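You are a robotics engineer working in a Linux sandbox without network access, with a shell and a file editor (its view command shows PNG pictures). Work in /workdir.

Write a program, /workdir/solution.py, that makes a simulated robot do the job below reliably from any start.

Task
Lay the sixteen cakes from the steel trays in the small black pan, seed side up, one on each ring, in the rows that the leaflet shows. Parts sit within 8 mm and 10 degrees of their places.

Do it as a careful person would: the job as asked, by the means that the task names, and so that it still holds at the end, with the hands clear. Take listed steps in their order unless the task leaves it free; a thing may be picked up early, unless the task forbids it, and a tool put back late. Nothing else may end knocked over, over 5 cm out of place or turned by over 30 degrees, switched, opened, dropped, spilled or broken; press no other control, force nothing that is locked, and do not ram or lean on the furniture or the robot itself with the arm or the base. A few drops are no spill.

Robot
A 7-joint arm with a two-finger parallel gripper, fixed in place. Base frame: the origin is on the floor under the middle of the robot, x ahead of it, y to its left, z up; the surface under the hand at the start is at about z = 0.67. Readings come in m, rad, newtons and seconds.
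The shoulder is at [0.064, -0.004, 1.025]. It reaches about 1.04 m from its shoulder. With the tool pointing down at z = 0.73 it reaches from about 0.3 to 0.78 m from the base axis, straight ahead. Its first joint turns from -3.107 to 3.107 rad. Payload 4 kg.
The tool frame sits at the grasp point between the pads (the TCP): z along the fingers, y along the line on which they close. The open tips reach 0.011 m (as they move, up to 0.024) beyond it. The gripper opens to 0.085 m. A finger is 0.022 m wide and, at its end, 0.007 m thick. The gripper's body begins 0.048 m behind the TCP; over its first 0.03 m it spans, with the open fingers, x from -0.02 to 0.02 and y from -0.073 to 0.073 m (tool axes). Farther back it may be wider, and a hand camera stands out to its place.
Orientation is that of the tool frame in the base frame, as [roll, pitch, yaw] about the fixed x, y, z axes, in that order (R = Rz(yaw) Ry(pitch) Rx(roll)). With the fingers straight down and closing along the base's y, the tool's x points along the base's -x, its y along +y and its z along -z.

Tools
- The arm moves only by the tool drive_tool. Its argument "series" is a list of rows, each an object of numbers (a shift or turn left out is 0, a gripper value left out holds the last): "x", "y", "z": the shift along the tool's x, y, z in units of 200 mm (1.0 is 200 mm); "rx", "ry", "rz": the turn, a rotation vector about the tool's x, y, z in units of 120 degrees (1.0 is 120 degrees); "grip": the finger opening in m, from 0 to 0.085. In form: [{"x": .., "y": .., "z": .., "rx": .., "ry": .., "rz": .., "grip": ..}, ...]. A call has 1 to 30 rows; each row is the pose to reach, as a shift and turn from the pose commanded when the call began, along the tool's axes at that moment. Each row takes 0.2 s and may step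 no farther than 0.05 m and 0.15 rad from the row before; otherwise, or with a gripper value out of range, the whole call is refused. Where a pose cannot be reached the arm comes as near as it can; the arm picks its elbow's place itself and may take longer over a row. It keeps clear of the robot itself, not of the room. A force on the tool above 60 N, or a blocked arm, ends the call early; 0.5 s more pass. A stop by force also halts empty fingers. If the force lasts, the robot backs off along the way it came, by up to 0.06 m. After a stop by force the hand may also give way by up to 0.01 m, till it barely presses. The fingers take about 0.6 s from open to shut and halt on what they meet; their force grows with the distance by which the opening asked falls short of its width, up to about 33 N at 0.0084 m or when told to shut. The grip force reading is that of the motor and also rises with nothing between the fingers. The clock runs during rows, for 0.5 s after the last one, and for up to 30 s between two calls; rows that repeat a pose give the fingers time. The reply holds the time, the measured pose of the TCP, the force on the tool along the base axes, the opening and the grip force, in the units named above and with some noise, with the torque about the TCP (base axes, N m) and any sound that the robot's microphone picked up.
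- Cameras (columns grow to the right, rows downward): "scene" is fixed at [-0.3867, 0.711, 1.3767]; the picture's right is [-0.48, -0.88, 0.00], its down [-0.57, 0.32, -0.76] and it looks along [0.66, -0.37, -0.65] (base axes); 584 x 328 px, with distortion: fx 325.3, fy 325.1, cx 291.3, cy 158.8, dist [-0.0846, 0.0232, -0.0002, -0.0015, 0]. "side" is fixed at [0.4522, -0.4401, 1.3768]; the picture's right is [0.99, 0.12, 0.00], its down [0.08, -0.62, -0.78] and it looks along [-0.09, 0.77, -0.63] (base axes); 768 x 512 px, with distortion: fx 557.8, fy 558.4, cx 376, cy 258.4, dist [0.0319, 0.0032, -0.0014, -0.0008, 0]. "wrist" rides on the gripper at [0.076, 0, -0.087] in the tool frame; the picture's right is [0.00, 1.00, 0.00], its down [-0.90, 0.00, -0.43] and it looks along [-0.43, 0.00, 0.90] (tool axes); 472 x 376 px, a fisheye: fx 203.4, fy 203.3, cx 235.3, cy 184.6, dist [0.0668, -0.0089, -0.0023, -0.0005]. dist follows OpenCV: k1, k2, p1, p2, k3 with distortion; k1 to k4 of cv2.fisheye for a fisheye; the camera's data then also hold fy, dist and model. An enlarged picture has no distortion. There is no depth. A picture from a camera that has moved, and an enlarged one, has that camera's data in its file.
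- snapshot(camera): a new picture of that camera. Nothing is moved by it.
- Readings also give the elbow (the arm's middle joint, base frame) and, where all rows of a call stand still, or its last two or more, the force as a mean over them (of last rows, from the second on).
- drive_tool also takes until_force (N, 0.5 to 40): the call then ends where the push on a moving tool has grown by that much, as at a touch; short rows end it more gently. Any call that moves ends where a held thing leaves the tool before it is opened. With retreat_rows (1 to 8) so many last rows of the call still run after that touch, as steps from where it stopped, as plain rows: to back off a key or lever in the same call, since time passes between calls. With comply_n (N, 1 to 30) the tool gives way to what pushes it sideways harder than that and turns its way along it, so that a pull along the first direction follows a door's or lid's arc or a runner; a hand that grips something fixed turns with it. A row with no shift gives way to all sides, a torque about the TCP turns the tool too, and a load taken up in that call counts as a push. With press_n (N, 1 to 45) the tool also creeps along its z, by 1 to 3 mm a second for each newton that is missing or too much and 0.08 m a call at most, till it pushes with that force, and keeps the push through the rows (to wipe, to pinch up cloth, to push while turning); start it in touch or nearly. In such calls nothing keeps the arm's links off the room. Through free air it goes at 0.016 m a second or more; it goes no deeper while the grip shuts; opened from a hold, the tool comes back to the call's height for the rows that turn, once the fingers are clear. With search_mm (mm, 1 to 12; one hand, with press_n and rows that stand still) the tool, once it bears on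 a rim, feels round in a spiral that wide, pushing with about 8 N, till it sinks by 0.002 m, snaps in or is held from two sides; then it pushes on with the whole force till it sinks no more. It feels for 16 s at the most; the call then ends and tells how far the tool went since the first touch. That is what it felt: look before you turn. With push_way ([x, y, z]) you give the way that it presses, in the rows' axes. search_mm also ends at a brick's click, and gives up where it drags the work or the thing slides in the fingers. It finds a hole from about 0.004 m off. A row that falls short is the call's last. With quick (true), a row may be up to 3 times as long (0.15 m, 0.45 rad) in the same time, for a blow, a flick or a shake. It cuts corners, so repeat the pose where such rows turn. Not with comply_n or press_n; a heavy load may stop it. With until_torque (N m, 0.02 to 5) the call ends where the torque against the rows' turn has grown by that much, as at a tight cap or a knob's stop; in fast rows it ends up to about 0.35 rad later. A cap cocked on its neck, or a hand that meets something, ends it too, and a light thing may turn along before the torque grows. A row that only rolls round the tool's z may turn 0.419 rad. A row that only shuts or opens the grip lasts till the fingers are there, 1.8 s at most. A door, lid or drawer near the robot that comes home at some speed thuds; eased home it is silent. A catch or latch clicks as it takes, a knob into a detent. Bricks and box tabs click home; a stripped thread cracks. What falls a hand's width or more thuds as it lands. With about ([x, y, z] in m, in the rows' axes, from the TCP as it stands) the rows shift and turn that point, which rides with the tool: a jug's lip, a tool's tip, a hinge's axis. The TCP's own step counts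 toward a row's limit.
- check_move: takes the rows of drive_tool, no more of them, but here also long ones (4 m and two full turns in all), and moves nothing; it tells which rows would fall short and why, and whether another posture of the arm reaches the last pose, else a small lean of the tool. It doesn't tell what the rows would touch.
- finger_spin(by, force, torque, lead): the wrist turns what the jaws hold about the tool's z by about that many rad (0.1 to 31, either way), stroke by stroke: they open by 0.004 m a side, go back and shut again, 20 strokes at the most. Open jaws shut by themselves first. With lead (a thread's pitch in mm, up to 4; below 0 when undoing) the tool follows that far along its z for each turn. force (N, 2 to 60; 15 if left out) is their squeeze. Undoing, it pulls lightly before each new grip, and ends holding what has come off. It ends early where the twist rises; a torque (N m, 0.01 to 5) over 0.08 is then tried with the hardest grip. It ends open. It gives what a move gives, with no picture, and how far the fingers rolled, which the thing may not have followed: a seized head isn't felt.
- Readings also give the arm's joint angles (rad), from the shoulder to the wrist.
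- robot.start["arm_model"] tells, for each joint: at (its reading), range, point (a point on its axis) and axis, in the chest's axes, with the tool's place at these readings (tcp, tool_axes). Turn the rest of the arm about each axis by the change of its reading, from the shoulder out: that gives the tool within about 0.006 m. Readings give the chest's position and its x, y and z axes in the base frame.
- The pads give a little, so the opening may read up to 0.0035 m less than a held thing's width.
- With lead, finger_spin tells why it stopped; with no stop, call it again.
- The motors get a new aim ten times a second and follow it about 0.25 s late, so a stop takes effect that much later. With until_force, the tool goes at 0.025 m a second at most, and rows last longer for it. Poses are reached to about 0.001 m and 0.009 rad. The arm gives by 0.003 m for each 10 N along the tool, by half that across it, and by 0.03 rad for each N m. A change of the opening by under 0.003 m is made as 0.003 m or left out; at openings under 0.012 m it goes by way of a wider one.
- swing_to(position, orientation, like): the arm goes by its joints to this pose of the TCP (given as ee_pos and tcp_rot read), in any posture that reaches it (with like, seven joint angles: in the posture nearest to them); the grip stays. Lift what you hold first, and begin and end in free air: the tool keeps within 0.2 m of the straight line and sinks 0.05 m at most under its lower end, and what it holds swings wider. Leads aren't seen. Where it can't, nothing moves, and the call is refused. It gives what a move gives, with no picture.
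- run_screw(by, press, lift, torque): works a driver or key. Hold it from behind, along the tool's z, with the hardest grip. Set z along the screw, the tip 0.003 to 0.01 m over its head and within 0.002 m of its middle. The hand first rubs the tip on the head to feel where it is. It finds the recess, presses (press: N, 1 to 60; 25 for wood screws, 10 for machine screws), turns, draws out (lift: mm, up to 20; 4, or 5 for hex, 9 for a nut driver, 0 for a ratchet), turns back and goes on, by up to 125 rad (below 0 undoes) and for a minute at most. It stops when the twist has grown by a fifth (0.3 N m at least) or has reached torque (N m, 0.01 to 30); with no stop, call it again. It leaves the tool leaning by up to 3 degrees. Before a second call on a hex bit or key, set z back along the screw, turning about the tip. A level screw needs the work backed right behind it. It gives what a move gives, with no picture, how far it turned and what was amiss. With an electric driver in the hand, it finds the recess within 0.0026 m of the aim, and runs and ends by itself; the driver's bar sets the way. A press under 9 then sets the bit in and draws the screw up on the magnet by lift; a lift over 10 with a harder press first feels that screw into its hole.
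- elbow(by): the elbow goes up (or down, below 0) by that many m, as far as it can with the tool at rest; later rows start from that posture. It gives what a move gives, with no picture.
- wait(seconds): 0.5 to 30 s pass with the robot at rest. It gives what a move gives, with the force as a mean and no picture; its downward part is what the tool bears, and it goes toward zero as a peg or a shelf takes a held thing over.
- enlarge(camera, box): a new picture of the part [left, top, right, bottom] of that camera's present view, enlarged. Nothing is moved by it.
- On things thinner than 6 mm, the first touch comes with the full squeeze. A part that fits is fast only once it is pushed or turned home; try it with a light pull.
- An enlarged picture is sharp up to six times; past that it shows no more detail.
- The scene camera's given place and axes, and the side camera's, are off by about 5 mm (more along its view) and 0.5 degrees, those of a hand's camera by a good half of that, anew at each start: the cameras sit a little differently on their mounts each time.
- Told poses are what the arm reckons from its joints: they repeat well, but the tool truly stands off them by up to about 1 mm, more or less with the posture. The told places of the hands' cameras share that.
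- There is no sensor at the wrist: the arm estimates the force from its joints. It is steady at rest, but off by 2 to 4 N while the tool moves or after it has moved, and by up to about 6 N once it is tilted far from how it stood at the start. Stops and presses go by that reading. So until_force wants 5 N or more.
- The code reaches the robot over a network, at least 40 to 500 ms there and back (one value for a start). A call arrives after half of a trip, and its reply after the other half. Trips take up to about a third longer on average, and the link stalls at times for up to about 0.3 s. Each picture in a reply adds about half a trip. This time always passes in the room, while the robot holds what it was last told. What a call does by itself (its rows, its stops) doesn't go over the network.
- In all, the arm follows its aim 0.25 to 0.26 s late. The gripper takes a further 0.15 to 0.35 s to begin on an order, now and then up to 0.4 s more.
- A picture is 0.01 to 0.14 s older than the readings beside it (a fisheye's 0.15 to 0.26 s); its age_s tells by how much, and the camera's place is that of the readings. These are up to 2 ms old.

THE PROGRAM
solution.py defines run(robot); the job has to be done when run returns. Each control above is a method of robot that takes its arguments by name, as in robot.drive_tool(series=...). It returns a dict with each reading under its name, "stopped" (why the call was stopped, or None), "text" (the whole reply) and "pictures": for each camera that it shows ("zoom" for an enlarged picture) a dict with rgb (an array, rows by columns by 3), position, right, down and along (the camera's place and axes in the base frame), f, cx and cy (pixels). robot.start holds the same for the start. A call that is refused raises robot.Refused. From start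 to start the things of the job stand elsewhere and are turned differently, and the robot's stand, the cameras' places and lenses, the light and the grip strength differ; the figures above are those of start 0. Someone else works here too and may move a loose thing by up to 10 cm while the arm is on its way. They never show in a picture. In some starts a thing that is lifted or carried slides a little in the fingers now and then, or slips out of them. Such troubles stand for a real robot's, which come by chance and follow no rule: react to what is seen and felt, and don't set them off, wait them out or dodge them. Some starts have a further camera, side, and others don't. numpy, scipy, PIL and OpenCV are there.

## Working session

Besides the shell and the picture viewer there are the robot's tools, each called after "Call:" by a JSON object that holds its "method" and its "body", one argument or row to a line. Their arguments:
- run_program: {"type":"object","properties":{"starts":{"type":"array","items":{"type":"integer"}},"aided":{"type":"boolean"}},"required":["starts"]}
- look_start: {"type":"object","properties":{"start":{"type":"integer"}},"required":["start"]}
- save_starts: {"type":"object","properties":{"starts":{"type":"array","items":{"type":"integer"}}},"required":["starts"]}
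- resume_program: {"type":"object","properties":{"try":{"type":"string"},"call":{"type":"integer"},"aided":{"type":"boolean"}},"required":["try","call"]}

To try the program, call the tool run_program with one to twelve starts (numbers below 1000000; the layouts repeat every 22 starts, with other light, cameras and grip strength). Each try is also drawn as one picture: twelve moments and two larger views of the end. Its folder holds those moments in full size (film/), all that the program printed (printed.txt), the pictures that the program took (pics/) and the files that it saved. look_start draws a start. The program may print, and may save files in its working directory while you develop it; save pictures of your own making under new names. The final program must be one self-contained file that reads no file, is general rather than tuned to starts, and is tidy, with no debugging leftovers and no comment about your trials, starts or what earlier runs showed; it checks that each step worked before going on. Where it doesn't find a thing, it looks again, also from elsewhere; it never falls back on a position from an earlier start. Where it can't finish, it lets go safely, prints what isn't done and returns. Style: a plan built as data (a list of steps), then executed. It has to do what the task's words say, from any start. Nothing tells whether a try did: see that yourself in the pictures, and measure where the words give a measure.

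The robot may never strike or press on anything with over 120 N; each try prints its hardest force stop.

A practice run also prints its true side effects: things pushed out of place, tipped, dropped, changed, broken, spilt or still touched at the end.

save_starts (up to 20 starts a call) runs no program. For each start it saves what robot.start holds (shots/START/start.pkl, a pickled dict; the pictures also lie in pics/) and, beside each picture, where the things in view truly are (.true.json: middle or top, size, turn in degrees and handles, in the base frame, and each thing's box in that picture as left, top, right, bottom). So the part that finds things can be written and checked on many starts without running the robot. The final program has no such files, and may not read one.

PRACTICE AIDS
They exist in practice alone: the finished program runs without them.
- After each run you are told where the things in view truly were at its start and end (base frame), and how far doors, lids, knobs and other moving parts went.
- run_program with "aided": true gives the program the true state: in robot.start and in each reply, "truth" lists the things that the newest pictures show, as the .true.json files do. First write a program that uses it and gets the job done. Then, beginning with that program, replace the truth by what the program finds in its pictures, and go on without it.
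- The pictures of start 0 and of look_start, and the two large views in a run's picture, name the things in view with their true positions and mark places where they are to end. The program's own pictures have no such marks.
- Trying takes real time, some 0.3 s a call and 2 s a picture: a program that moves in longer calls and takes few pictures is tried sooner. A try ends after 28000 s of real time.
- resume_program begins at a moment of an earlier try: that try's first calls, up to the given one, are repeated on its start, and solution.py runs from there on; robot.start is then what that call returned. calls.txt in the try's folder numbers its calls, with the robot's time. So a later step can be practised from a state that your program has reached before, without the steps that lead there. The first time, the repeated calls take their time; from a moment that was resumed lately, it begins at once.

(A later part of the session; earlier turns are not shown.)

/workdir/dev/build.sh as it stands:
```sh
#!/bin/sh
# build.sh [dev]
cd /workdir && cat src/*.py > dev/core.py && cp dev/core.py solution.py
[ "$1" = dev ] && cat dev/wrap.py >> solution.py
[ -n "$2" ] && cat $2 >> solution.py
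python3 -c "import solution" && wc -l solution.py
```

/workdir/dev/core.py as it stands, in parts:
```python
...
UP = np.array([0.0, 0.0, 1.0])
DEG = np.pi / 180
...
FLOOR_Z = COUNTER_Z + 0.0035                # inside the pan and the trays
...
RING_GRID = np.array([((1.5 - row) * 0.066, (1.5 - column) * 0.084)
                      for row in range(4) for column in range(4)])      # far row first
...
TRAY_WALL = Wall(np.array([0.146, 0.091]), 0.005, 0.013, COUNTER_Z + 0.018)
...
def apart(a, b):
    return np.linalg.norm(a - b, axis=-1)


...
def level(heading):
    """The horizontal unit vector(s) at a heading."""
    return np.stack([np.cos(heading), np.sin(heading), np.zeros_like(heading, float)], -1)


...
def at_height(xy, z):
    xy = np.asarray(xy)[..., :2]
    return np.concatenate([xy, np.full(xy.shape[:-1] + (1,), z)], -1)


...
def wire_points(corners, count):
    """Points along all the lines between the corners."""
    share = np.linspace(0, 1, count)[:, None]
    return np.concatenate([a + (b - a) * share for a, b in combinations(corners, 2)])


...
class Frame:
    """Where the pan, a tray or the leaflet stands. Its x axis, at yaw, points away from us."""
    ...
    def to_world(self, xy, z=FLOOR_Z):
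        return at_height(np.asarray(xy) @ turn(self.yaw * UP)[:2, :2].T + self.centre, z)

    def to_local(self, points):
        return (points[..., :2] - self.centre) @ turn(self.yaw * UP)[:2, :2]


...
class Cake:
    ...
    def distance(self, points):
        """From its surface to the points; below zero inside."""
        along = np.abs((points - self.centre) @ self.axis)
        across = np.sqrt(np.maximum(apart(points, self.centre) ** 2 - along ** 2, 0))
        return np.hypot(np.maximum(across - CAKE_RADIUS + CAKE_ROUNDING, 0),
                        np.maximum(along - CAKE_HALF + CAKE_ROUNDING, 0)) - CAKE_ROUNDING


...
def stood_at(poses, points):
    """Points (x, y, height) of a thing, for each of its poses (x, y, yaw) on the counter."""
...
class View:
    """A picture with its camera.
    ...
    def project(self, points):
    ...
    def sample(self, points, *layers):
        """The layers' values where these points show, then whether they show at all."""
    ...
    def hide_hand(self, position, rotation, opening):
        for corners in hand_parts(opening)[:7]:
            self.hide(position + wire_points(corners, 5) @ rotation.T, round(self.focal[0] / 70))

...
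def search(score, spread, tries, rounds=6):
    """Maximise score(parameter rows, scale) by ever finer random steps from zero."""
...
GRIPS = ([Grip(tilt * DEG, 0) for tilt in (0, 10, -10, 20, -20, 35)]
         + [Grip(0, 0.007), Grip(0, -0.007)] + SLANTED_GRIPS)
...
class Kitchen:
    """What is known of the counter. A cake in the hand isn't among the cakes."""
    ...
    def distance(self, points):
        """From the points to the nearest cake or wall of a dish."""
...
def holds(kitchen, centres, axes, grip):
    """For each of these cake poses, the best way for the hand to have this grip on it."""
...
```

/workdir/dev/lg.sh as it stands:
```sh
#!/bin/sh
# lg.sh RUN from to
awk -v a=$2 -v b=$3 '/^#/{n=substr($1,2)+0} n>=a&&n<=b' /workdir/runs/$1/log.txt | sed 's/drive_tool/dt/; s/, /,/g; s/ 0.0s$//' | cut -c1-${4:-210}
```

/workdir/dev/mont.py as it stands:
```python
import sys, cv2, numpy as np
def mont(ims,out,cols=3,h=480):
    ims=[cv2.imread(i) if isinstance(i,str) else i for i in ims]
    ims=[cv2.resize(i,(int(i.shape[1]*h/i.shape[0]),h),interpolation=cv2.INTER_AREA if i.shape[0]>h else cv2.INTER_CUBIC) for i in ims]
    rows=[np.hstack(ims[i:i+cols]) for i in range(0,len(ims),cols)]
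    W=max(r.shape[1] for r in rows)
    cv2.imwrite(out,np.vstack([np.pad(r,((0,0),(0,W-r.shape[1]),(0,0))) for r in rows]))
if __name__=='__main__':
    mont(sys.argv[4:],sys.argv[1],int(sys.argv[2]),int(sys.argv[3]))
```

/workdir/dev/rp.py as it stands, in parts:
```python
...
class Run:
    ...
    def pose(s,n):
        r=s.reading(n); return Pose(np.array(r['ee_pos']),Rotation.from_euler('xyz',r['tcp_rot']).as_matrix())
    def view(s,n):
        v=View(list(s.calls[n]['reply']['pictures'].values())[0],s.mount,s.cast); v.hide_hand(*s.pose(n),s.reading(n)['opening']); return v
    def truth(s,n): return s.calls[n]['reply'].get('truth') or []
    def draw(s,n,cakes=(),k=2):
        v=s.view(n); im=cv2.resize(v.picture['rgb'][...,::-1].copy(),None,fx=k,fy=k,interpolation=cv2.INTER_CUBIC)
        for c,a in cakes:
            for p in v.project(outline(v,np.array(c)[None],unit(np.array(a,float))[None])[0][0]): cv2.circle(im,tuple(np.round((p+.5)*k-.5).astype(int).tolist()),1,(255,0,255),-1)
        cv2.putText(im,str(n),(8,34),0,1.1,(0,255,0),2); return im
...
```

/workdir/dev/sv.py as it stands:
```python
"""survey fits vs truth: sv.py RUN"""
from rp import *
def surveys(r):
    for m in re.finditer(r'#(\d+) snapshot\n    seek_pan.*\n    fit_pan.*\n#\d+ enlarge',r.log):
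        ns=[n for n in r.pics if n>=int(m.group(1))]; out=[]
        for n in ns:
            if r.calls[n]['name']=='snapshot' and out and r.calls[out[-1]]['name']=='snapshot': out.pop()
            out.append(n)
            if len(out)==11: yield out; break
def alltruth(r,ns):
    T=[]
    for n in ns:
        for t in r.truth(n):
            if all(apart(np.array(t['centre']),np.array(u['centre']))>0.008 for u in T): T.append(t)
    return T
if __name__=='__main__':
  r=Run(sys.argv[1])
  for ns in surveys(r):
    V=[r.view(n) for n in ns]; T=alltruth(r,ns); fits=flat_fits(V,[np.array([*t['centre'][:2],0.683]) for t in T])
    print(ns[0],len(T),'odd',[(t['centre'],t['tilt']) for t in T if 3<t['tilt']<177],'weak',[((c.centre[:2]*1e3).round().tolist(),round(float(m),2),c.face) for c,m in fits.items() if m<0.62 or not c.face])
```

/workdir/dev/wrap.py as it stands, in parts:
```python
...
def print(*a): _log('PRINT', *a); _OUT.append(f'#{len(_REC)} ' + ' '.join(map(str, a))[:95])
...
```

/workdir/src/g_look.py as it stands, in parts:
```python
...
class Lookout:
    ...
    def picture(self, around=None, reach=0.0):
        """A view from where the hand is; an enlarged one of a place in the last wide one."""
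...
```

View /workdir/runs/017_start6/film.png

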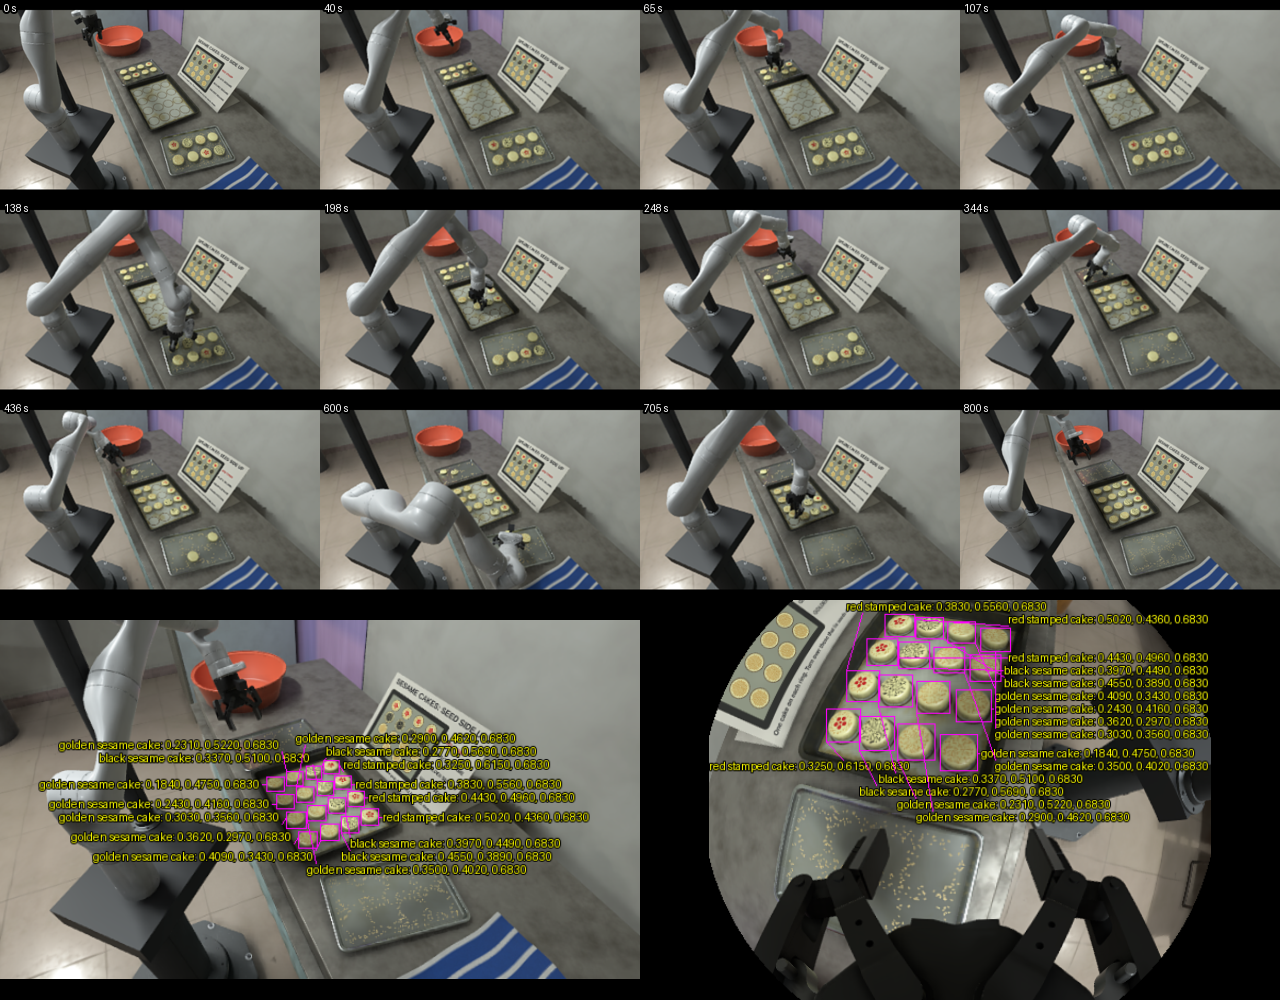

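```bash
cd /workdir; cp -r src /workdir/dev/src_017; ls runs/017_start6/film; for r in 2 19 6; do echo $r; grep -c "left the tool" runs/017_start$r/log.txt; grep fit_held runs/017_start$r/log.txt | sed 's/.*fit_held (//; s/) .*//; s/[ '"'"']//g; s/deg//' | tr '\n' ' '; echo; done
```

```text
00_0s.png
01_40s.png
02_65s.png
03_107s.png
04_138s.png
05_198s.png
06_248s.png
07_344s.png
08_436s.png
09_600s.png
10_705s.png
11_800s.png
2
15
[0.8,-0.0,0.1],1.7,0.61 [-0.4,-0.0,-0.4],1.2,0.66 [-0.4,-0.0,-0.8],0.8,0.68 [0.3,0.0,-4.0],12.0,0.51 [0.4,0.0,-1.1],2.1,0.68 [1.3,0.0,-0.2],0.3,0.61 [0.0,0.0,-0.6],1.2,0.64 [0.3,0.0,-0.4],1.0,0.76 [0.8,-0.0,-0.8],2.0,0.65 [-0.9,-0.0,-0.1],0.6,0.61 [2.0,-0.0,-0.5],1.6,0.56 [0.3,0.0,-0.5],1.9,0.69 [0.3,0.0,-1.4],3.0,0.74 [1.6,0.0,-0.5],2.0,0.65 [2.3,-0.0,-0.4],0.6,0.59 [0.3,0.0,1.2],0.6,0.65 [0.2,-0.0,-0.0],0.4,0.67 [0.3,-0.0,-1.8],0.6,0.73 [1.1,-0.0,0.3],0.7,0.63 [0.3,0.0,-0.4],0.7,0.57 [-0.7,-0.0,-0.6],3.6,0.65 [0.3,-0.0,0.1],0.7,0.70 [-1.0,0.0,1.6],1.9,0.57 [0.0,0.0,0.0],0.0,0.52 [-0.7,0.0,0.3],2.1,0.50 [-0.1,0.0,-0.3],0.9,0.70 
19
17
[0.1,-0.0,-0.1],0.2,0.57 [-0.5,-0.0,-0.4],0.0,0.55 [0.6,-0.0,0.1],0.2,0.54 [1.6,0.0,0.8],2.4,0.70 [-0.5,-0.0,0.0],0.2,0.52 [-0.1,0.0,-0.3],1.3,0.52 [0.9,0.0,0.0],0.7,0.60 [0.0,0.0,-0.8],4.9,0.66 [0.2,0.0,-0.4],1.5,0.71 [0.0,0.0,0.0],0.0,0.64 [1.4,0.0,-0.5],2.9,0.62 [-0.8,0.0,0.1],2.5,0.57 [1.0,0.0,-0.6],1.4,0.62 [0.6,-0.0,1.2],1.4,0.40 [-0.6,-0.0,0.3],2.7,0.70 [0.9,-0.0,2.1],0.2,0.45 [0.5,-0.0,0.4],0.6,0.63 [1.7,0.0,-0.3],0.3,0.56 [-0.0,-0.0,0.0],0.3,0.62 [2.0,0.0,0.0],2.5,0.61 [-0.0,0.0,0.2],1.0,0.44 [0.3,-0.0,-1.3],3.6,0.66 [0.4,0.0,0.2],1.5,0.54 [-0.1,-0.0,0.2],1.4,0.55 [0.2,-0.0,-0.1],1.0,0.46 [-1.2,-0.0,-0.8],4.1,0.67 [0.7,-0.0,-0.8],1.8,0.69 
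6
4
[0.4,-0.0,-0.0],1.4,0.64 [0.9,-0.0,-0.1],1.5,0.62 [0.5,0.0,0.2],0.3,0.59 [0.0,0.0,0.0],0.0,0.62 [-0.1,0.0,-0.0],0.0,0.62 [-0.5,0.0,-0.2],0.4,0.66 [0.3,0.0,-0.4],1.3,0.63 [0.4,0.0,-0.3],1.4,0.73 [0.3,0.0,0.7],1.1,0.61 [0.0,-0.0,-0.7],1.9,0.73 [0.2,-0.0,-0.0],1.9,0.66 [0.3,-0.0,0.0],1.1,0.63 [0.7,0.0,0.4],1.9,0.64 [0.7,-0.0,0.2],0.0,0.59 [2.0,0.0,0.5],0.5,0.58 [0.8,0.0,1.1],0.4,0.58 [0.6,0.0,0.1],0.3,0.61 [1.3,0.0,0.4],0.9,0.59 [1.0,-0.0,0.2],0.0,0.73 [1.2,-0.0,0.0],0.1,0.55 [0.1,0.0,-0.0],0.3,0.73 [-0.0,-0.0,-0.9],1.6,0.67 [0.8,-0.0,-0.4],2.8,0.48 [0.3,0.0,-0.2],1.1,0.74 [0.0,0.0,0.2],1.6,0.51 
```

```bash
cd /workdir/dev; cat > ck.py <<'E'
"""end check of aided runs: true cakes vs rings (pan fitted while empty)"""
from rp import *
from sv import alltruth
import os
for pat in sys.argv[1:]:
  for d in sorted(glob.glob('/workdir/runs/'+pat)):
    r=Run(os.path.basename(d)); T=alltruth(r,r.pics[::-1][:11]); F=[eval(x) for x in re.findall(r'fit_pan (\(.*\))',r.log)]
    rings=Frame(np.array(F[0][0])/1e3,float(F[0][3])*DEG).to_world(RING_GRID,.683); E=[];K=set();bad=[]
    for t in T:
        e=apart(rings,np.array(t['centre'])); k=e.argmin(); E.append(e.min()*1e3); K.add(k)
        if t['tilt']>3 or not t['name'].startswith(['red','black','golden','golden'][k//4]): bad.append(t)
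    fz=max(np.linalg.norm(c['reply']['ft_force']) for c in r.calls[1:] if 'ft_force' in c.get('reply',{}))
    snd=[(n,l) for n,c in enumerate(r.calls) if c for l in re.findall(r'(?i)(?:sound|heard|thud)[^\n]{0,40}',c.get('reply',{}).get('text',''))]
    grips=sum(c['name']=='drive_tool' and c['args']['series'][-1].get('grip',1)<.0525 for c in r.calls[1:])
    print(os.path.basename(d),len(T),len(K),'max %.1f'%max(E),'bad',bad,'pan moved %.1f'%apart(np.array(F[0][0]),np.array(F[-1][0])),'F %.0f'%fz,'grips',grips,'surveys',r.log.count('make_plan'),'exams',r.log.count('cakes_near'),snd[:3])
E
python3 ck.py '017*'; ./build.sh dev dev/x6.py
```

```text
017_start19 16 16 max 1.9 bad [] pan moved 0.7 F 7 grips 42 surveys 3 exams 4 []
017_start2 16 16 max 3.4 bad [] pan moved 0.5 F 5 grips 38 surveys 3 exams 1 []
017_start6 16 16 max 1.6 bad [] pan moved 0.1 F 4 grips 28 surveys 3 exams 1 []
1555 solution.py
```

Call:
{"method": "run_program", "body": {
  "starts": [7,30,41,53],
  "aided": true
}}

```text
start 7: the program ran to its end; ended at 1460 s after 565 calls; force stops 0; side effects: none; picture: runs/018_start7/film.png
truly, at the start (base frame, m): red stamped cake middle [0.09, 0.613, 0.683], turned 4.0 degrees; red stamped cake middle [0.498, 0.158, 0.683], turned -153.0 degrees; red stamped cake middle [0.645, 0.21, 0.683], turned -74.0 degrees; red stamped cake middle [0.125, 0.768, 0.683], turned -8.0 degrees; black sesame cake middle [0.545, 0.208, 0.683], turned 161.0 degrees; black sesame cake middle [0.045, 0.564, 0.683], turned -33.0 degrees; black sesame cake middle [0.691, 0.259, 0.683], turned -131.0 degrees; black sesame cake middle [0.079, 0.717, 0.683], turned 159.0 degrees; golden sesame cake middle [-0.013, 0.616, 0.683], turned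 -133.0 degrees; golden sesame cake middle [0.603, 0.16, 0.683], turned -141.0 degrees; golden sesame cake middle [0.181, 0.716, 0.683], turned 15.0 degrees; golden sesame cake middle [0.634, 0.311, 0.683], turned 17.0 degrees; golden sesame cake middle [0.556, 0.106, 0.683], turned -46.0 degrees; golden sesame cake middle [0.033, 0.668, 0.683], turned 100.0 degrees; golden sesame cake middle [0.589, 0.26, 0.683], turned -141.0 degrees; golden sesame cake middle [0.136, 0.666, 0.683], turned 47.0 degrees
truly, at the end (base frame, m): red stamped cake middle [0.348, 0.521, 0.683], turned -4.0 degrees; red stamped cake middle [0.409, 0.461, 0.683], turned -93.0 degrees; red stamped cake middle [0.467, 0.403, 0.683], turned 33.0 degrees; red stamped cake middle [0.289, 0.579, 0.683], turned -77.0 degrees; black sesame cake middle [0.362, 0.415, 0.683], turned -158.0 degrees; black sesame cake middle [0.302, 0.474, 0.683], turned 33.0 degrees; black sesame cake middle [0.42, 0.355, 0.683], turned -171.0 degrees; black sesame cake middle [0.242, 0.533, 0.683], turned -137.0 degrees; golden sesame cake middle [0.149, 0.44, 0.683], turned -141.0 degrees; golden sesame cake middle [0.373, 0.308, 0.683], turned 1.0 degrees; golden sesame cake middle [0.209, 0.381, 0.683], turned -115.0 degrees; golden sesame cake middle [0.327, 0.262, 0.683], turned 11.0 degrees; golden sesame cake middle [0.267, 0.321, 0.683], turned -4.0 degrees; golden sesame cake middle [0.196, 0.486, 0.683], turned 89.0 degrees; golden sesame cake middle [0.313, 0.365, 0.683], turned -91.0 degrees; golden sesame cake middle [0.255, 0.427, 0.683], turned 28.0 degrees
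#201 mess made
#565 Done: all sixteen cakes lie on their rings, seed side up. | calls 565 cpu 206

start 30: the program ran to its end; ended at 1669 s after 730 calls; force stops 0; side effects: none; picture: runs/018_start30/film.png
truly, at the start (base frame, m): red stamped cake middle [0.235, 0.486, 0.683], turned 0.0 degrees; red stamped cake middle [0.661, 0.022, 0.683], turned -152.0 degrees; red stamped cake middle [0.807, 0.076, 0.683], turned -73.0 degrees; red stamped cake middle [0.281, 0.638, 0.683], turned -12.0 degrees; black sesame cake middle [0.707, 0.072, 0.683], turned 163.0 degrees; black sesame cake middle [0.188, 0.44, 0.683], turned -37.0 degrees; black sesame cake middle [0.852, 0.126, 0.683], turned -130.0 degrees; black sesame cake middle [0.231, 0.59, 0.683], turned 155.0 degrees; golden sesame cake middle [0.133, 0.496, 0.683], turned -137.0 degrees; golden sesame cake middle [0.765, 0.025, 0.683], turned -140.0 degrees; golden sesame cake middle [0.333, 0.582, 0.683], turned 11.0 degrees; golden sesame cake middle [0.794, 0.177, 0.683], turned 18.0 degrees; golden sesame cake middle [0.72, -0.03, 0.683], turned -44.0 degrees; golden sesame cake middle [0.182, 0.545, 0.683], turned 96.0 degrees; golden sesame cake middle [0.75, 0.125, 0.683], turned -140.0 degrees; golden sesame cake middle [0.285, 0.536, 0.683], turned 43.0 degrees
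truly, at the end (base frame, m): red stamped cake middle [0.524, 0.414, 0.683], turned -4.0 degrees; red stamped cake middle [0.583, 0.355, 0.683], turned -101.0 degrees; red stamped cake middle [0.644, 0.296, 0.683], turned -63.0 degrees; red stamped cake middle [0.465, 0.474, 0.683], turned -22.0 degrees; black sesame cake middle [0.538, 0.309, 0.683], turned -168.0 degrees; black sesame cake middle [0.418, 0.428, 0.683], turned 88.0 degrees; black sesame cake middle [0.731, -0.063, 0.683], turned -45.0 degrees; black sesame cake middle [0.477, 0.367, 0.683], turned -173.0 degrees; golden sesame cake middle [0.326, 0.335, 0.683], turned -125.0 degrees; golden sesame cake middle [0.504, 0.155, 0.683], turned -13.0 degrees; golden sesame cake middle [0.384, 0.274, 0.683], turned -34.0 degrees; golden sesame cake middle [0.549, 0.201, 0.683], turned 147.0 degrees; golden sesame cake middle [0.444, 0.214, 0.683], turned -9.0 degrees; golden sesame cake middle [0.37, 0.38, 0.683], turned 66.0 degrees; golden sesame cake middle [0.491, 0.262, 0.683], turned -115.0 degrees; golden sesame cake middle [0.431, 0.321, 0.683], turned 12.0 degrees
#51 lay_on_ring failed: there is no cake between the fingers
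#75 mess made
#281 lay_on_ring is put off: there is no room for the fingers
#470 lay_on_ring is put off: there is no room for the fingers
#539 lay_on_ring is put off: there is no room for the fingers
#566 lay_on_ring is put off: there is no room for the fingers
#593 lay_on_ring is put off: there is no room for the fingers
#620 lay_on_ring is put off: there is no room for the fingers
#648 lay_on_ring is put off: there is no room for the fingers
#675 lay_on_ring is put off: there is no room for the fingers
#702 lay_on_ring is put off: there is no room for the fingers
#729 lay_on_ring is put off: there is no room for the fingers
#730 Not done: 1 rings were last seen without their cake. | calls 730 cpu 405

start 41: the program ran to its end; ended at 1361 s after 592 calls; force stops 0; side effects: none; picture: runs/018_start41/film.png
truly, at the start (base frame, m): red stamped cake middle [0.64, -0.038, 0.683], turned -89.0 degrees; red stamped cake middle [0.263, -0.506, 0.683], turned 109.0 degrees; red stamped cake middle [0.294, -0.659, 0.683], turned -172.0 degrees; red stamped cake middle [0.793, -0.079, 0.683], turned -100.0 degrees; black sesame cake middle [0.306, -0.56, 0.683], turned 64.0 degrees; black sesame cake middle [0.593, 0.008, 0.683], turned -125.0 degrees; black sesame cake middle [0.337, -0.711, 0.683], turned 131.0 degrees; black sesame cake middle [0.745, -0.031, 0.683], turned 66.0 degrees; golden sesame cake middle [0.648, 0.064, 0.683], turned 135.0 degrees; golden sesame cake middle [0.25, -0.61, 0.683], turned 121.0 degrees; golden sesame cake middle [0.739, -0.133, 0.683], turned -77.0 degrees; golden sesame cake middle [0.396, -0.661, 0.683], turned -81.0 degrees; golden sesame cake middle [0.203, -0.556, 0.683], turned -143.0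 degrees; golden sesame cake middle [0.698, 0.017, 0.683], turned 8.0 degrees; golden sesame cake middle [0.352, -0.61, 0.683], turned 122.0 degrees; golden sesame cake middle [0.691, -0.087, 0.683], turned -45.0 degrees
truly, at the end (base frame, m): red stamped cake middle [0.556, -0.313, 0.683], turned -96.0 degrees; red stamped cake middle [0.496, -0.373, 0.683], turned 169.0 degrees; red stamped cake middle [0.437, -0.432, 0.683], turned -102.0 degrees; red stamped cake middle [0.615, -0.254, 0.683], turned 123.0 degrees; black sesame cake middle [0.45, -0.328, 0.683], turned 103.0 degrees; black sesame cake middle [0.569, -0.207, 0.683], turned 83.0 degrees; black sesame cake middle [0.389, -0.385, 0.683], turned 31.0 degrees; black sesame cake middle [0.51, -0.266, 0.683], turned -104.0 degrees; golden sesame cake middle [0.474, -0.114, 0.683], turned 134.0 degrees; golden sesame cake middle [0.297, -0.292, 0.683], turned -1.0 degrees; golden sesame cake middle [0.416, -0.173, 0.683], turned 163.0 degrees; golden sesame cake middle [0.343, -0.339, 0.683], turned -44.0 degrees; golden sesame cake middle [0.356, -0.233, 0.683], turned -103.0 degrees; golden sesame cake middle [0.521, -0.16, 0.683], turned -3.0 degrees; golden sesame cake middle [0.403, -0.279, 0.683], turned 172.0 degrees; golden sesame cake middle [0.463, -0.219, 0.683], turned -64.0 degrees
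#182 mess made
#592 Done: all sixteen cakes lie on their rings, seed side up. | calls 592 cpu 151

start 53: the program ran to its end; ended at 1475 s after 709 calls; force stops 0; side effects: none; picture: runs/018_start53/film.png
truly, at the start (base frame, m): red stamped cake middle [0.212, 0.456, 0.683], turned 0.0 degrees; red stamped cake middle [0.568, -0.063, 0.683], turned -153.0 degrees; red stamped cake middle [0.715, -0.012, 0.683], turned -74.0 degrees; red stamped cake middle [0.258, 0.608, 0.683], turned -12.0 degrees; black sesame cake middle [0.615, -0.013, 0.683], turned 161.0 degrees; black sesame cake middle [0.165, 0.41, 0.683], turned -37.0 degrees; black sesame cake middle [0.761, 0.037, 0.683], turned -131.0 degrees; black sesame cake middle [0.209, 0.561, 0.683], turned 154.0 degrees; golden sesame cake middle [0.11, 0.467, 0.683], turned -137.0 degrees; golden sesame cake middle [0.672, -0.062, 0.683], turned -142.0 degrees; golden sesame cake middle [0.31, 0.552, 0.683], turned 11.0 degrees; golden sesame cake middle [0.704, 0.09, 0.683], turned 17.0 degrees; golden sesame cake middle [0.626, -0.116, 0.683], turned -46.0 degrees; golden sesame cake middle [0.16, 0.515, 0.683], turned 96.0 degrees; golden sesame cake middle [0.659, 0.039, 0.683], turned -141.0 degrees; golden sesame cake middle [0.263, 0.506, 0.683], turned 43.0 degrees
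truly, at the end (base frame, m): red stamped cake middle [0.453, 0.343, 0.683], turned -2.0 degrees; red stamped cake middle [0.514, 0.284, 0.683], turned -84.0 degrees; red stamped cake middle [0.573, 0.225, 0.683], turned -14.0 degrees; red stamped cake middle [0.394, 0.403, 0.683], turned -32.0 degrees; black sesame cake middle [0.467, 0.238, 0.683], turned -169.0 degrees; black sesame cake middle [0.407, 0.297, 0.683], turned 79.0 degrees; black sesame cake middle [0.526, 0.178, 0.683], turned 126.0 degrees; black sesame cake middle [0.346, 0.353, 0.683], turned -69.0 degrees; golden sesame cake middle [0.254, 0.262, 0.683], turned -167.0 degrees; golden sesame cake middle [0.479, 0.131, 0.683], turned -58.0 degrees; golden sesame cake middle [0.314, 0.204, 0.683], turned -138.0 degrees; golden sesame cake middle [0.432, 0.085, 0.683], turned -110.0 degrees; golden sesame cake middle [0.372, 0.144, 0.683], turned -36.0 degrees; golden sesame cake middle [0.301, 0.309, 0.683], turned 65.0 degrees; golden sesame cake middle [0.42, 0.191, 0.683], turned -121.0 degrees; golden sesame cake middle [0.361, 0.251, 0.683], turned -6.0 degrees
#193 mess made
#709 Done: all sixteen cakes lie on their rings, seed side up. | calls 709 cpu 178
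```

```bash
cd /workdir/dev; python3 ck.py '018*'; cat >> rp.py <<'E'
def kitchen_of(r,upto=None):
    log=r.log if upto is None else r.log[:r.log.index('\n#%d '%upto)]
    def fr(n,i=-1):
        x=eval(re.findall(n+r' (\(.*\))',log)[i]); return Frame(np.array(x[0])/1e3,float(x[1 if len(x)<4 else 3])*DEG)
    return Kitchen(pan=fr('fit_pan'),trays={1:fr('seek_tray',-2),-1:fr('seek_tray')},leaflet=fr('read_rows'),rows=['red','black','golden','golden'])
E
python3 - <<'E'
from rp import *
r=Run('018_start30'); k=kitchen_of(r); c=np.array([.731,-.063,.683]); print(k.trays[-1].to_local(c),k.distance(c))
for g in GRIPS: print(np.round(g.tilt/DEG),g.shift,holds(k,c[None],UP[None],g)[0].cost, holds(k,k.rings[7:8],UP[None],g)[0].cost)
ns=r.pics[-3:]; ims=[]
for n in ns[:2]:
    im=r.draw(n,[(c,UP)]); v=r.view(n)
    for h,z in ((TRAY_WALL.floor_half,FLOOR_Z),(TRAY_WALL.floor_half+.005,TRAY_WALL.top)):
        P=wire_points(k.trays[-1].to_world(np.array([(1,1),(1,-1),(-1,-1),(-1,1)])*h,z),60)
        for p in v.project(P): cv2.circle(im,tuple(np.round(p*2+.5).astype(int).tolist()),1,(0,255,0) if z==FLOOR_Z else (0,0,255),-1)
    ims.append(im)
mont(ims,'/workdir/v/a.png',2,600)
E
./lg.sh 018_start30 44 51 150
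```

```text
018_start30 16 15 max 316.1 bad [{'name': 'black sesame cake', 'centre': [0.731, -0.063, 0.683], 'size': [0.053, 0.053, 0.019], 'yaw': -45.0, 'tilt': 0, 'foot_top_z': [0.673, 0.692]}] pan moved 0.6 F 5 grips 46 surveys 11 exams 11 []
018_start41 16 16 max 2.2 bad [] pan moved 0.2 F 5 grips 39 surveys 5 exams 6 []
018_start53 16 16 max 3.7 bad [] pan moved 0.2 F 5 grips 43 surveys 6 exams 11 []
018_start7 16 16 max 3.6 bad [] pan moved 0.3 F 6 grips 46 surveys 4 exams 8 []
[-0.128 -0.067] 0.02081492283409784
0.0 0 inf 8.301926224458215e-08
10.0 0 inf 0.19233245255077858
-10.0 0 inf 0.0075480584745969605
20.0 0 inf 0.5060675266118039
-20.0 0 inf 0.026763917188130114
35.0 0 inf 0.7610215276872456
0.0 0.007 inf 8.502801338113595e-08
0.0 -0.007 inf 8.108086312681182e-08
-35.0 0 inf 0.09049880656645516
48.0 0 inf 0.833931295082836
52.0 0 inf 0.8682523798305783
#44 snapshot
    fit_resting ([429.7,320.1,683.0],'moved',[-0.5,-0.2,0.0],[0.0,0.0,1.0],'match 0.56')
    plan_move [('0.0',[233.9,484.6,683.0],'tilt 0','rel 4',0.066),('0.2',[523.9,413.1,683.0],'tilt 0','rel 33',0.066)] 0.3s
#45 dt 9 t 84.8 [0.2336,0.485,0.7424] F [0.3,-0.6,-1.1] o 0.0659 gf 0.0 q [1.13,0.87,-0.16,1.6,0.2,0.68,-0.08]  
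#46 snapshot
    fit_resting ([234.4,484.0,683.0],'moved',[0.5,-0.5,0.0],[0.0,0.0,1.0],'match 0.59')
#47 dt 7 t 88.0 [0.2342,0.4841,0.6969] F [0.5,0.8,-1.5] o 0.0655 gf 0.0 q [1.14,0.96,-0.14,1.61,0.21,0.59,-0.09]  
#48 dt 1 t 89.4 [0.2342,0.4842,0.6973] F [0.5,0.8,-0.8] o 0.0503 gf 1.1 q [1.14,0.96,-0.14,1.61,0.21,0.59,-0.09]  
#49 dt 12 t 92.5 [0.2341,0.4843,0.698] F [0.7,0.7,-2.0] o 0.0503 gf 1.0 q [1.14,0.96,-0.14,1.61,0.21,0.59,-0.09]  
#50 dt 6 t 94.3 [0.2346,0.4841,0.7445] F [-0.2,0.3,-1.3] o 0.0499 gf 0.0 q [1.12,0.87,-0.16,1.61,0.2,0.68,-0.08] stopped in row 6: the held thing left
#51 snapshot
    fit_held ([11.1,-0.0,7.7],'2.1 deg','0.13') 0.1s
PRINT lay_on_ring failed: there is no cake between the fingers
```

View /workdir/v/a.png

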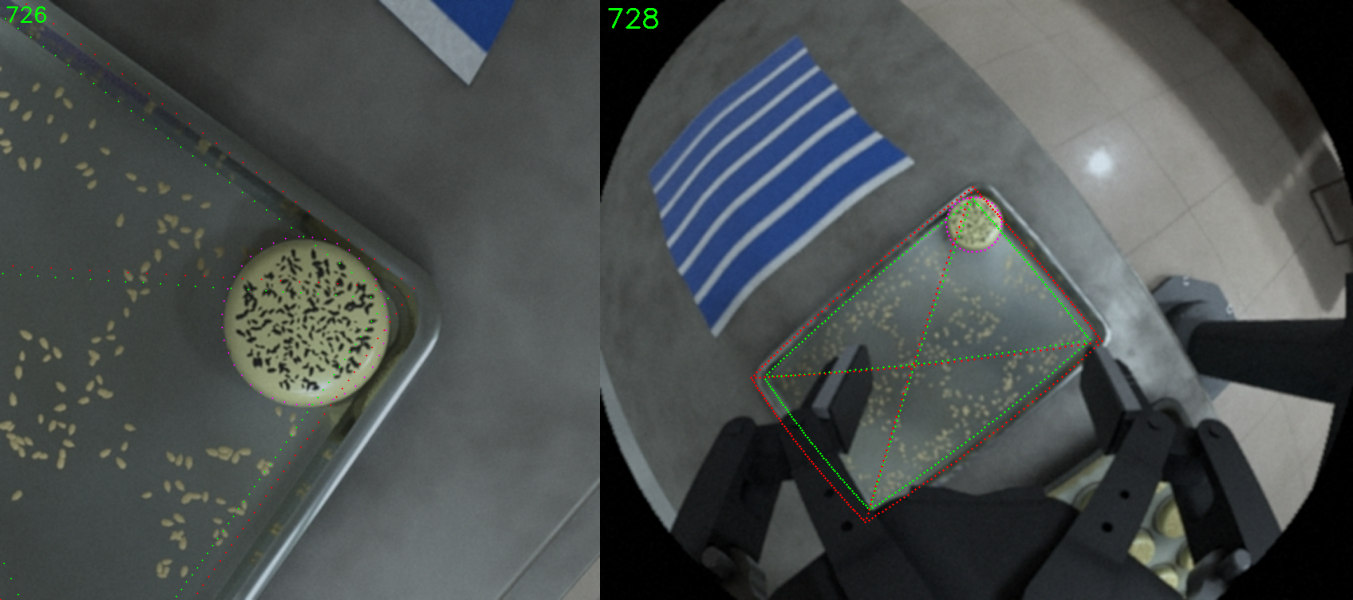

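```bash
cd /workdir/dev; cat > t8.py <<'E'
from rp import *
from sv import alltruth
import os
D=[]
for d in sorted(glob.glob('/workdir/runs/01[3678]_*')):
    r=Run(os.path.basename(d)); ms=list(re.finditer(r'#(\d+) snapshot\n    seek_tray (\(.*\))',r.log)); ref={}
    x=eval(re.findall(r'fit_pan (\(.*\))',r.log)[0]); pan=Frame(np.array(x[0])/1e3,float(x[3])*DEG)
    for m in ms[:10]:
        n=int(m.group(1)); x=eval(m.group(2)); f=Frame(np.array(x[0])/1e3,float(x[1])*DEG); side=int(np.sign(pan.to_local(f.centre)[1]))
        if side not in ref:
            C=np.array([t['centre'][:2] for t in r.truth(n) if (np.abs(f.to_local(np.array(t['centre'])))<[.15,.1]).all()]); assert len(C)==8
            u=np.linalg.svd(C-C.mean(0))[2][0]; u*=np.sign(u@level(f.yaw)[:2]); ref[side]=Frame(C.mean(0),np.arctan2(u[1],u[0]))
        V=[r.view(k) for k in(n,n+1,n+2)]
        D.append(dict(run=os.path.basename(d),n=n,side=side,ref=ref[side],fit=f,pan=pan,pics=[v.picture for v in V],mount=r.mount,cast=r.cast,pose=tuple(r.pose(n))))
for d in D:
    for k in('ref','fit','pan'): d[k]=(d[k].centre,d[k].yaw)
pickle.dump(D,open('trays.pkl','wb'))
for side in(1,-1):
    E=np.array([[*Frame(*d['ref']).to_local(d['fit'][0])*1e3,(d['fit'][1]-d['ref'][1])/DEG] for d in D if d['side']==side]); print(side,len(E),np.percentile(E,[0,10,50,90,100],axis=0).T)
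E
python3 t8.py; cat > t9.py <<'E'
from rp import *
D=pickle.load(open('trays.pkl','rb'))
for d in D:
    for k in('ref','fit','pan'): d[k]=Frame(*d[k])
def views(d):
    V=[View(p,d['mount'],d['cast']) for p in d['pics']]
    for v in V: v.hide_hand(*d['pose'],.085)
    return V
if __name__=='__main__':
  ims=[]
  for d in D[::11][:8]:
    V=views(d); g=np.stack(np.meshgrid(np.arange(.18,-.18,-.0006),np.arange(.125,-.125,-.0006),indexing='ij'),-1); P=d['fit'].to_world(g,TRAY_WALL.top)
    a=[cv2.remap(v.picture['rgb'][...,::-1].copy(),v.project(P).astype(np.float32),None,cv2.INTER_LINEAR) for v in V[1:]]; im=np.where(g[...,:1]<0,a[0],a[1])
    for w in(0,.013):
        h=TRAY_WALL.floor_half+w; m=(np.abs((np.abs(g)-h).max(-1))<.0003)&((np.indices(g.shape[:2]).sum(0)//4)%5==0); im[m]=(0,0,255)
    ims.append(im)
  mont(ims,'/workdir/v/a.png',4,480)
E
python3 t9.py
```

```text
1 51 [[-1.95  -1.794 -0.779  1.668  8.133]
 [-5.181 -4.128 -1.845 -0.002  1.337]
 [-2.682 -1.982 -1.428 -0.696  0.072]]
-1 51 [[-4.56  -3.66  -1.828  8.255 10.513]
 [-4.202 -0.985  0.743  3.054  3.939]
 [-2.81  -1.51  -0.319  0.369  1.   ]]
```

View /workdir/v/a.png

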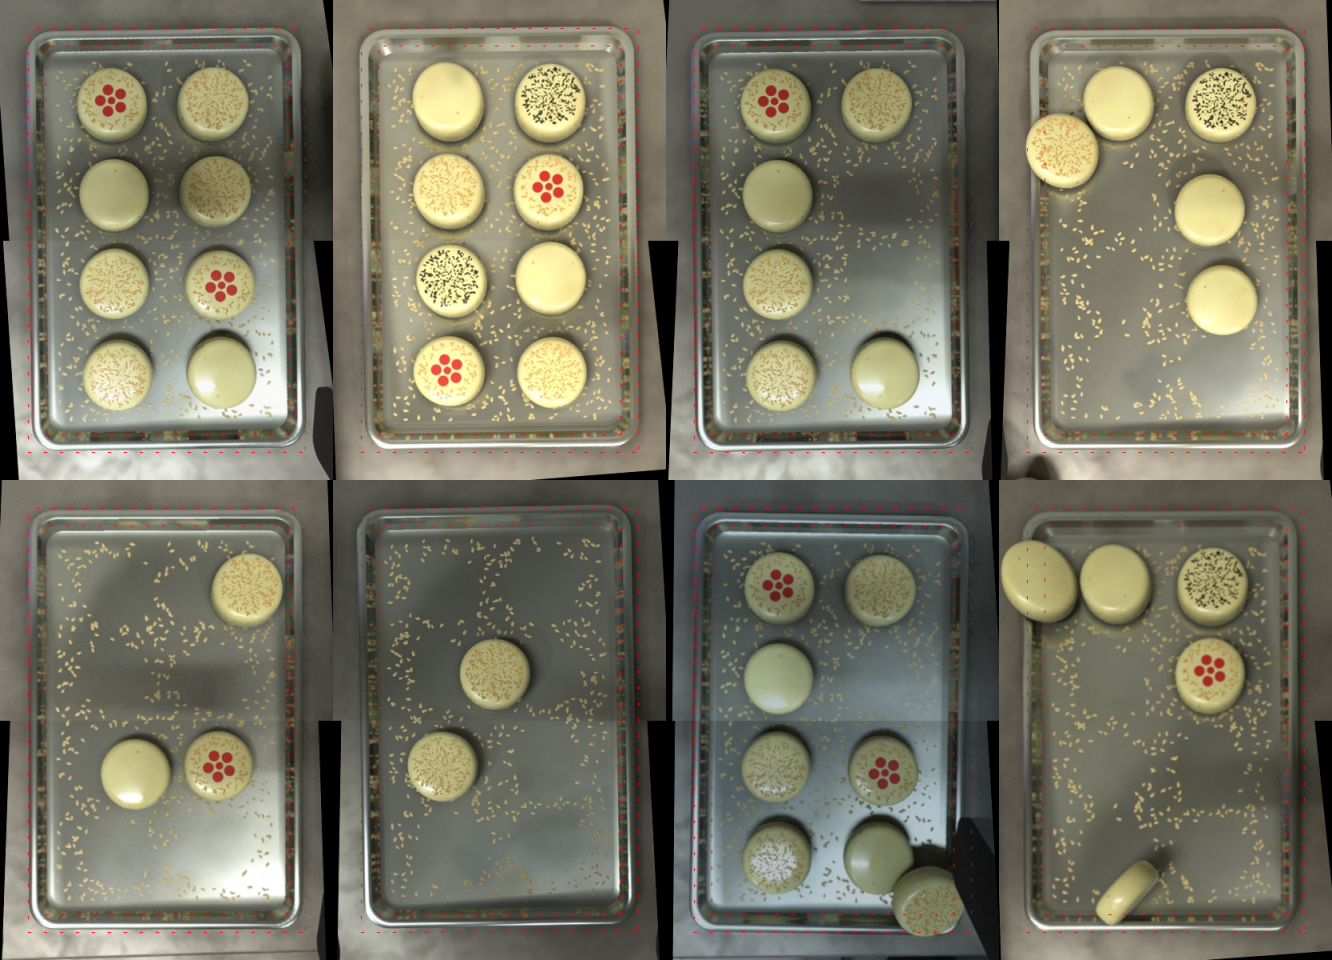

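```bash
cd /workdir/dev; cat > t10.py <<'E'
from t9 import *
def edges(v):
    g=np.hypot(*(ndimage.gaussian_filter(v.light,1.0,o) for o in((0,1),(1,0)))); return np.tanh(g/0.04)
def rim(half):
    t=np.linspace(-.85,.85,25); return np.concatenate([np.roll(np.c_[s+0*t,t],a,1)*half for a in(0,1) for s in(1,-1)])
def fit(V,E,f,lines,spread):
    P=np.concatenate([at_height(rim(h),z) for h,z in lines]); p0=np.r_[f.centre,f.yaw]
    def score(p,_):
        S=[v.sample(stood_at(p0+p,P),e) for v,e in zip(V,E)]; return sum((a*b).sum(1) for a,b in S)/sum(b.sum(1) for a,b in S)
    c,b=search(score,np.array(spread),400); return Frame((p0+c)[:2],(p0+c)[2]),b
S=D[::2]
for d in S: d['V']=views(d)[1:]; d['E']=[edges(v) for v in d['V']]; d['f']=Frame(d['ref'].to_world((-.0013,-.002 if d['side']>0 else .001))[:2],d['ref'].yaw+(-1.4 if d['side']>0 else -.3)*DEG)
H=np.array([.157,.1015])
for it in range(2):
    for d in S: d['f'],_=fit(d['V'],d['E'],d['f'],[(H,.687),(H-.0055,.687)],[.0015,.0015,.008])
    off=np.arange(-.02,.0051,.001)
    for z in(.687,.674):
      for a in(0,1):
        pr=np.mean([[sum((x*s).sum() for x,s in Q)/sum(s.sum() for x,s in Q) for o in off for Q in [[v.sample(d['f'].to_world(rim(H+o)[a*50:a*50+50],z)[None],e) for v,e in zip(d['V'],d['E'])]]] for d in S],0)
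        if it: print(z,a,' '.join('%d:%d'%(round(o*1e3),p*100) for o,p in zip(off,pr)))
E
python3 t10.py
```

```text
0.687 0 -20:62 -19:75 -18:86 -17:91 -16:87 -15:87 -14:63 -13:50 -12:49 -11:57 -10:56 -9:53 -8:66 -7:75 -6:73 -5:86 -4:77 -3:86 -2:63 -1:72 0:96 1:70 2:65 3:41 4:30 5:24
0.687 1 -20:29 -19:31 -18:36 -17:41 -16:43 -15:42 -14:52 -13:66 -12:74 -11:74 -10:69 -9:74 -8:80 -7:79 -6:81 -5:87 -4:76 -3:64 -2:59 -1:67 0:80 1:71 2:73 3:55 4:39 5:36
0.674 0 -20:35 -19:39 -18:39 -17:40 -16:42 -15:51 -14:65 -13:80 -12:88 -11:87 -10:82 -9:78 -8:81 -7:53 -6:43 -5:47 -4:61 -3:58 -2:56 -1:63 0:86 1:92 2:93 3:77 4:79 5:75
0.674 1 -20:36 -19:37 -18:36 -17:35 -16:32 -15:33 -14:41 -13:49 -12:40 -11:48 -10:57 -9:74 -8:80 -7:72 -6:67 -5:75 -4:81 -3:80 -2:83 -1:86 0:77 1:58 2:61 3:71 4:75 5:77
```

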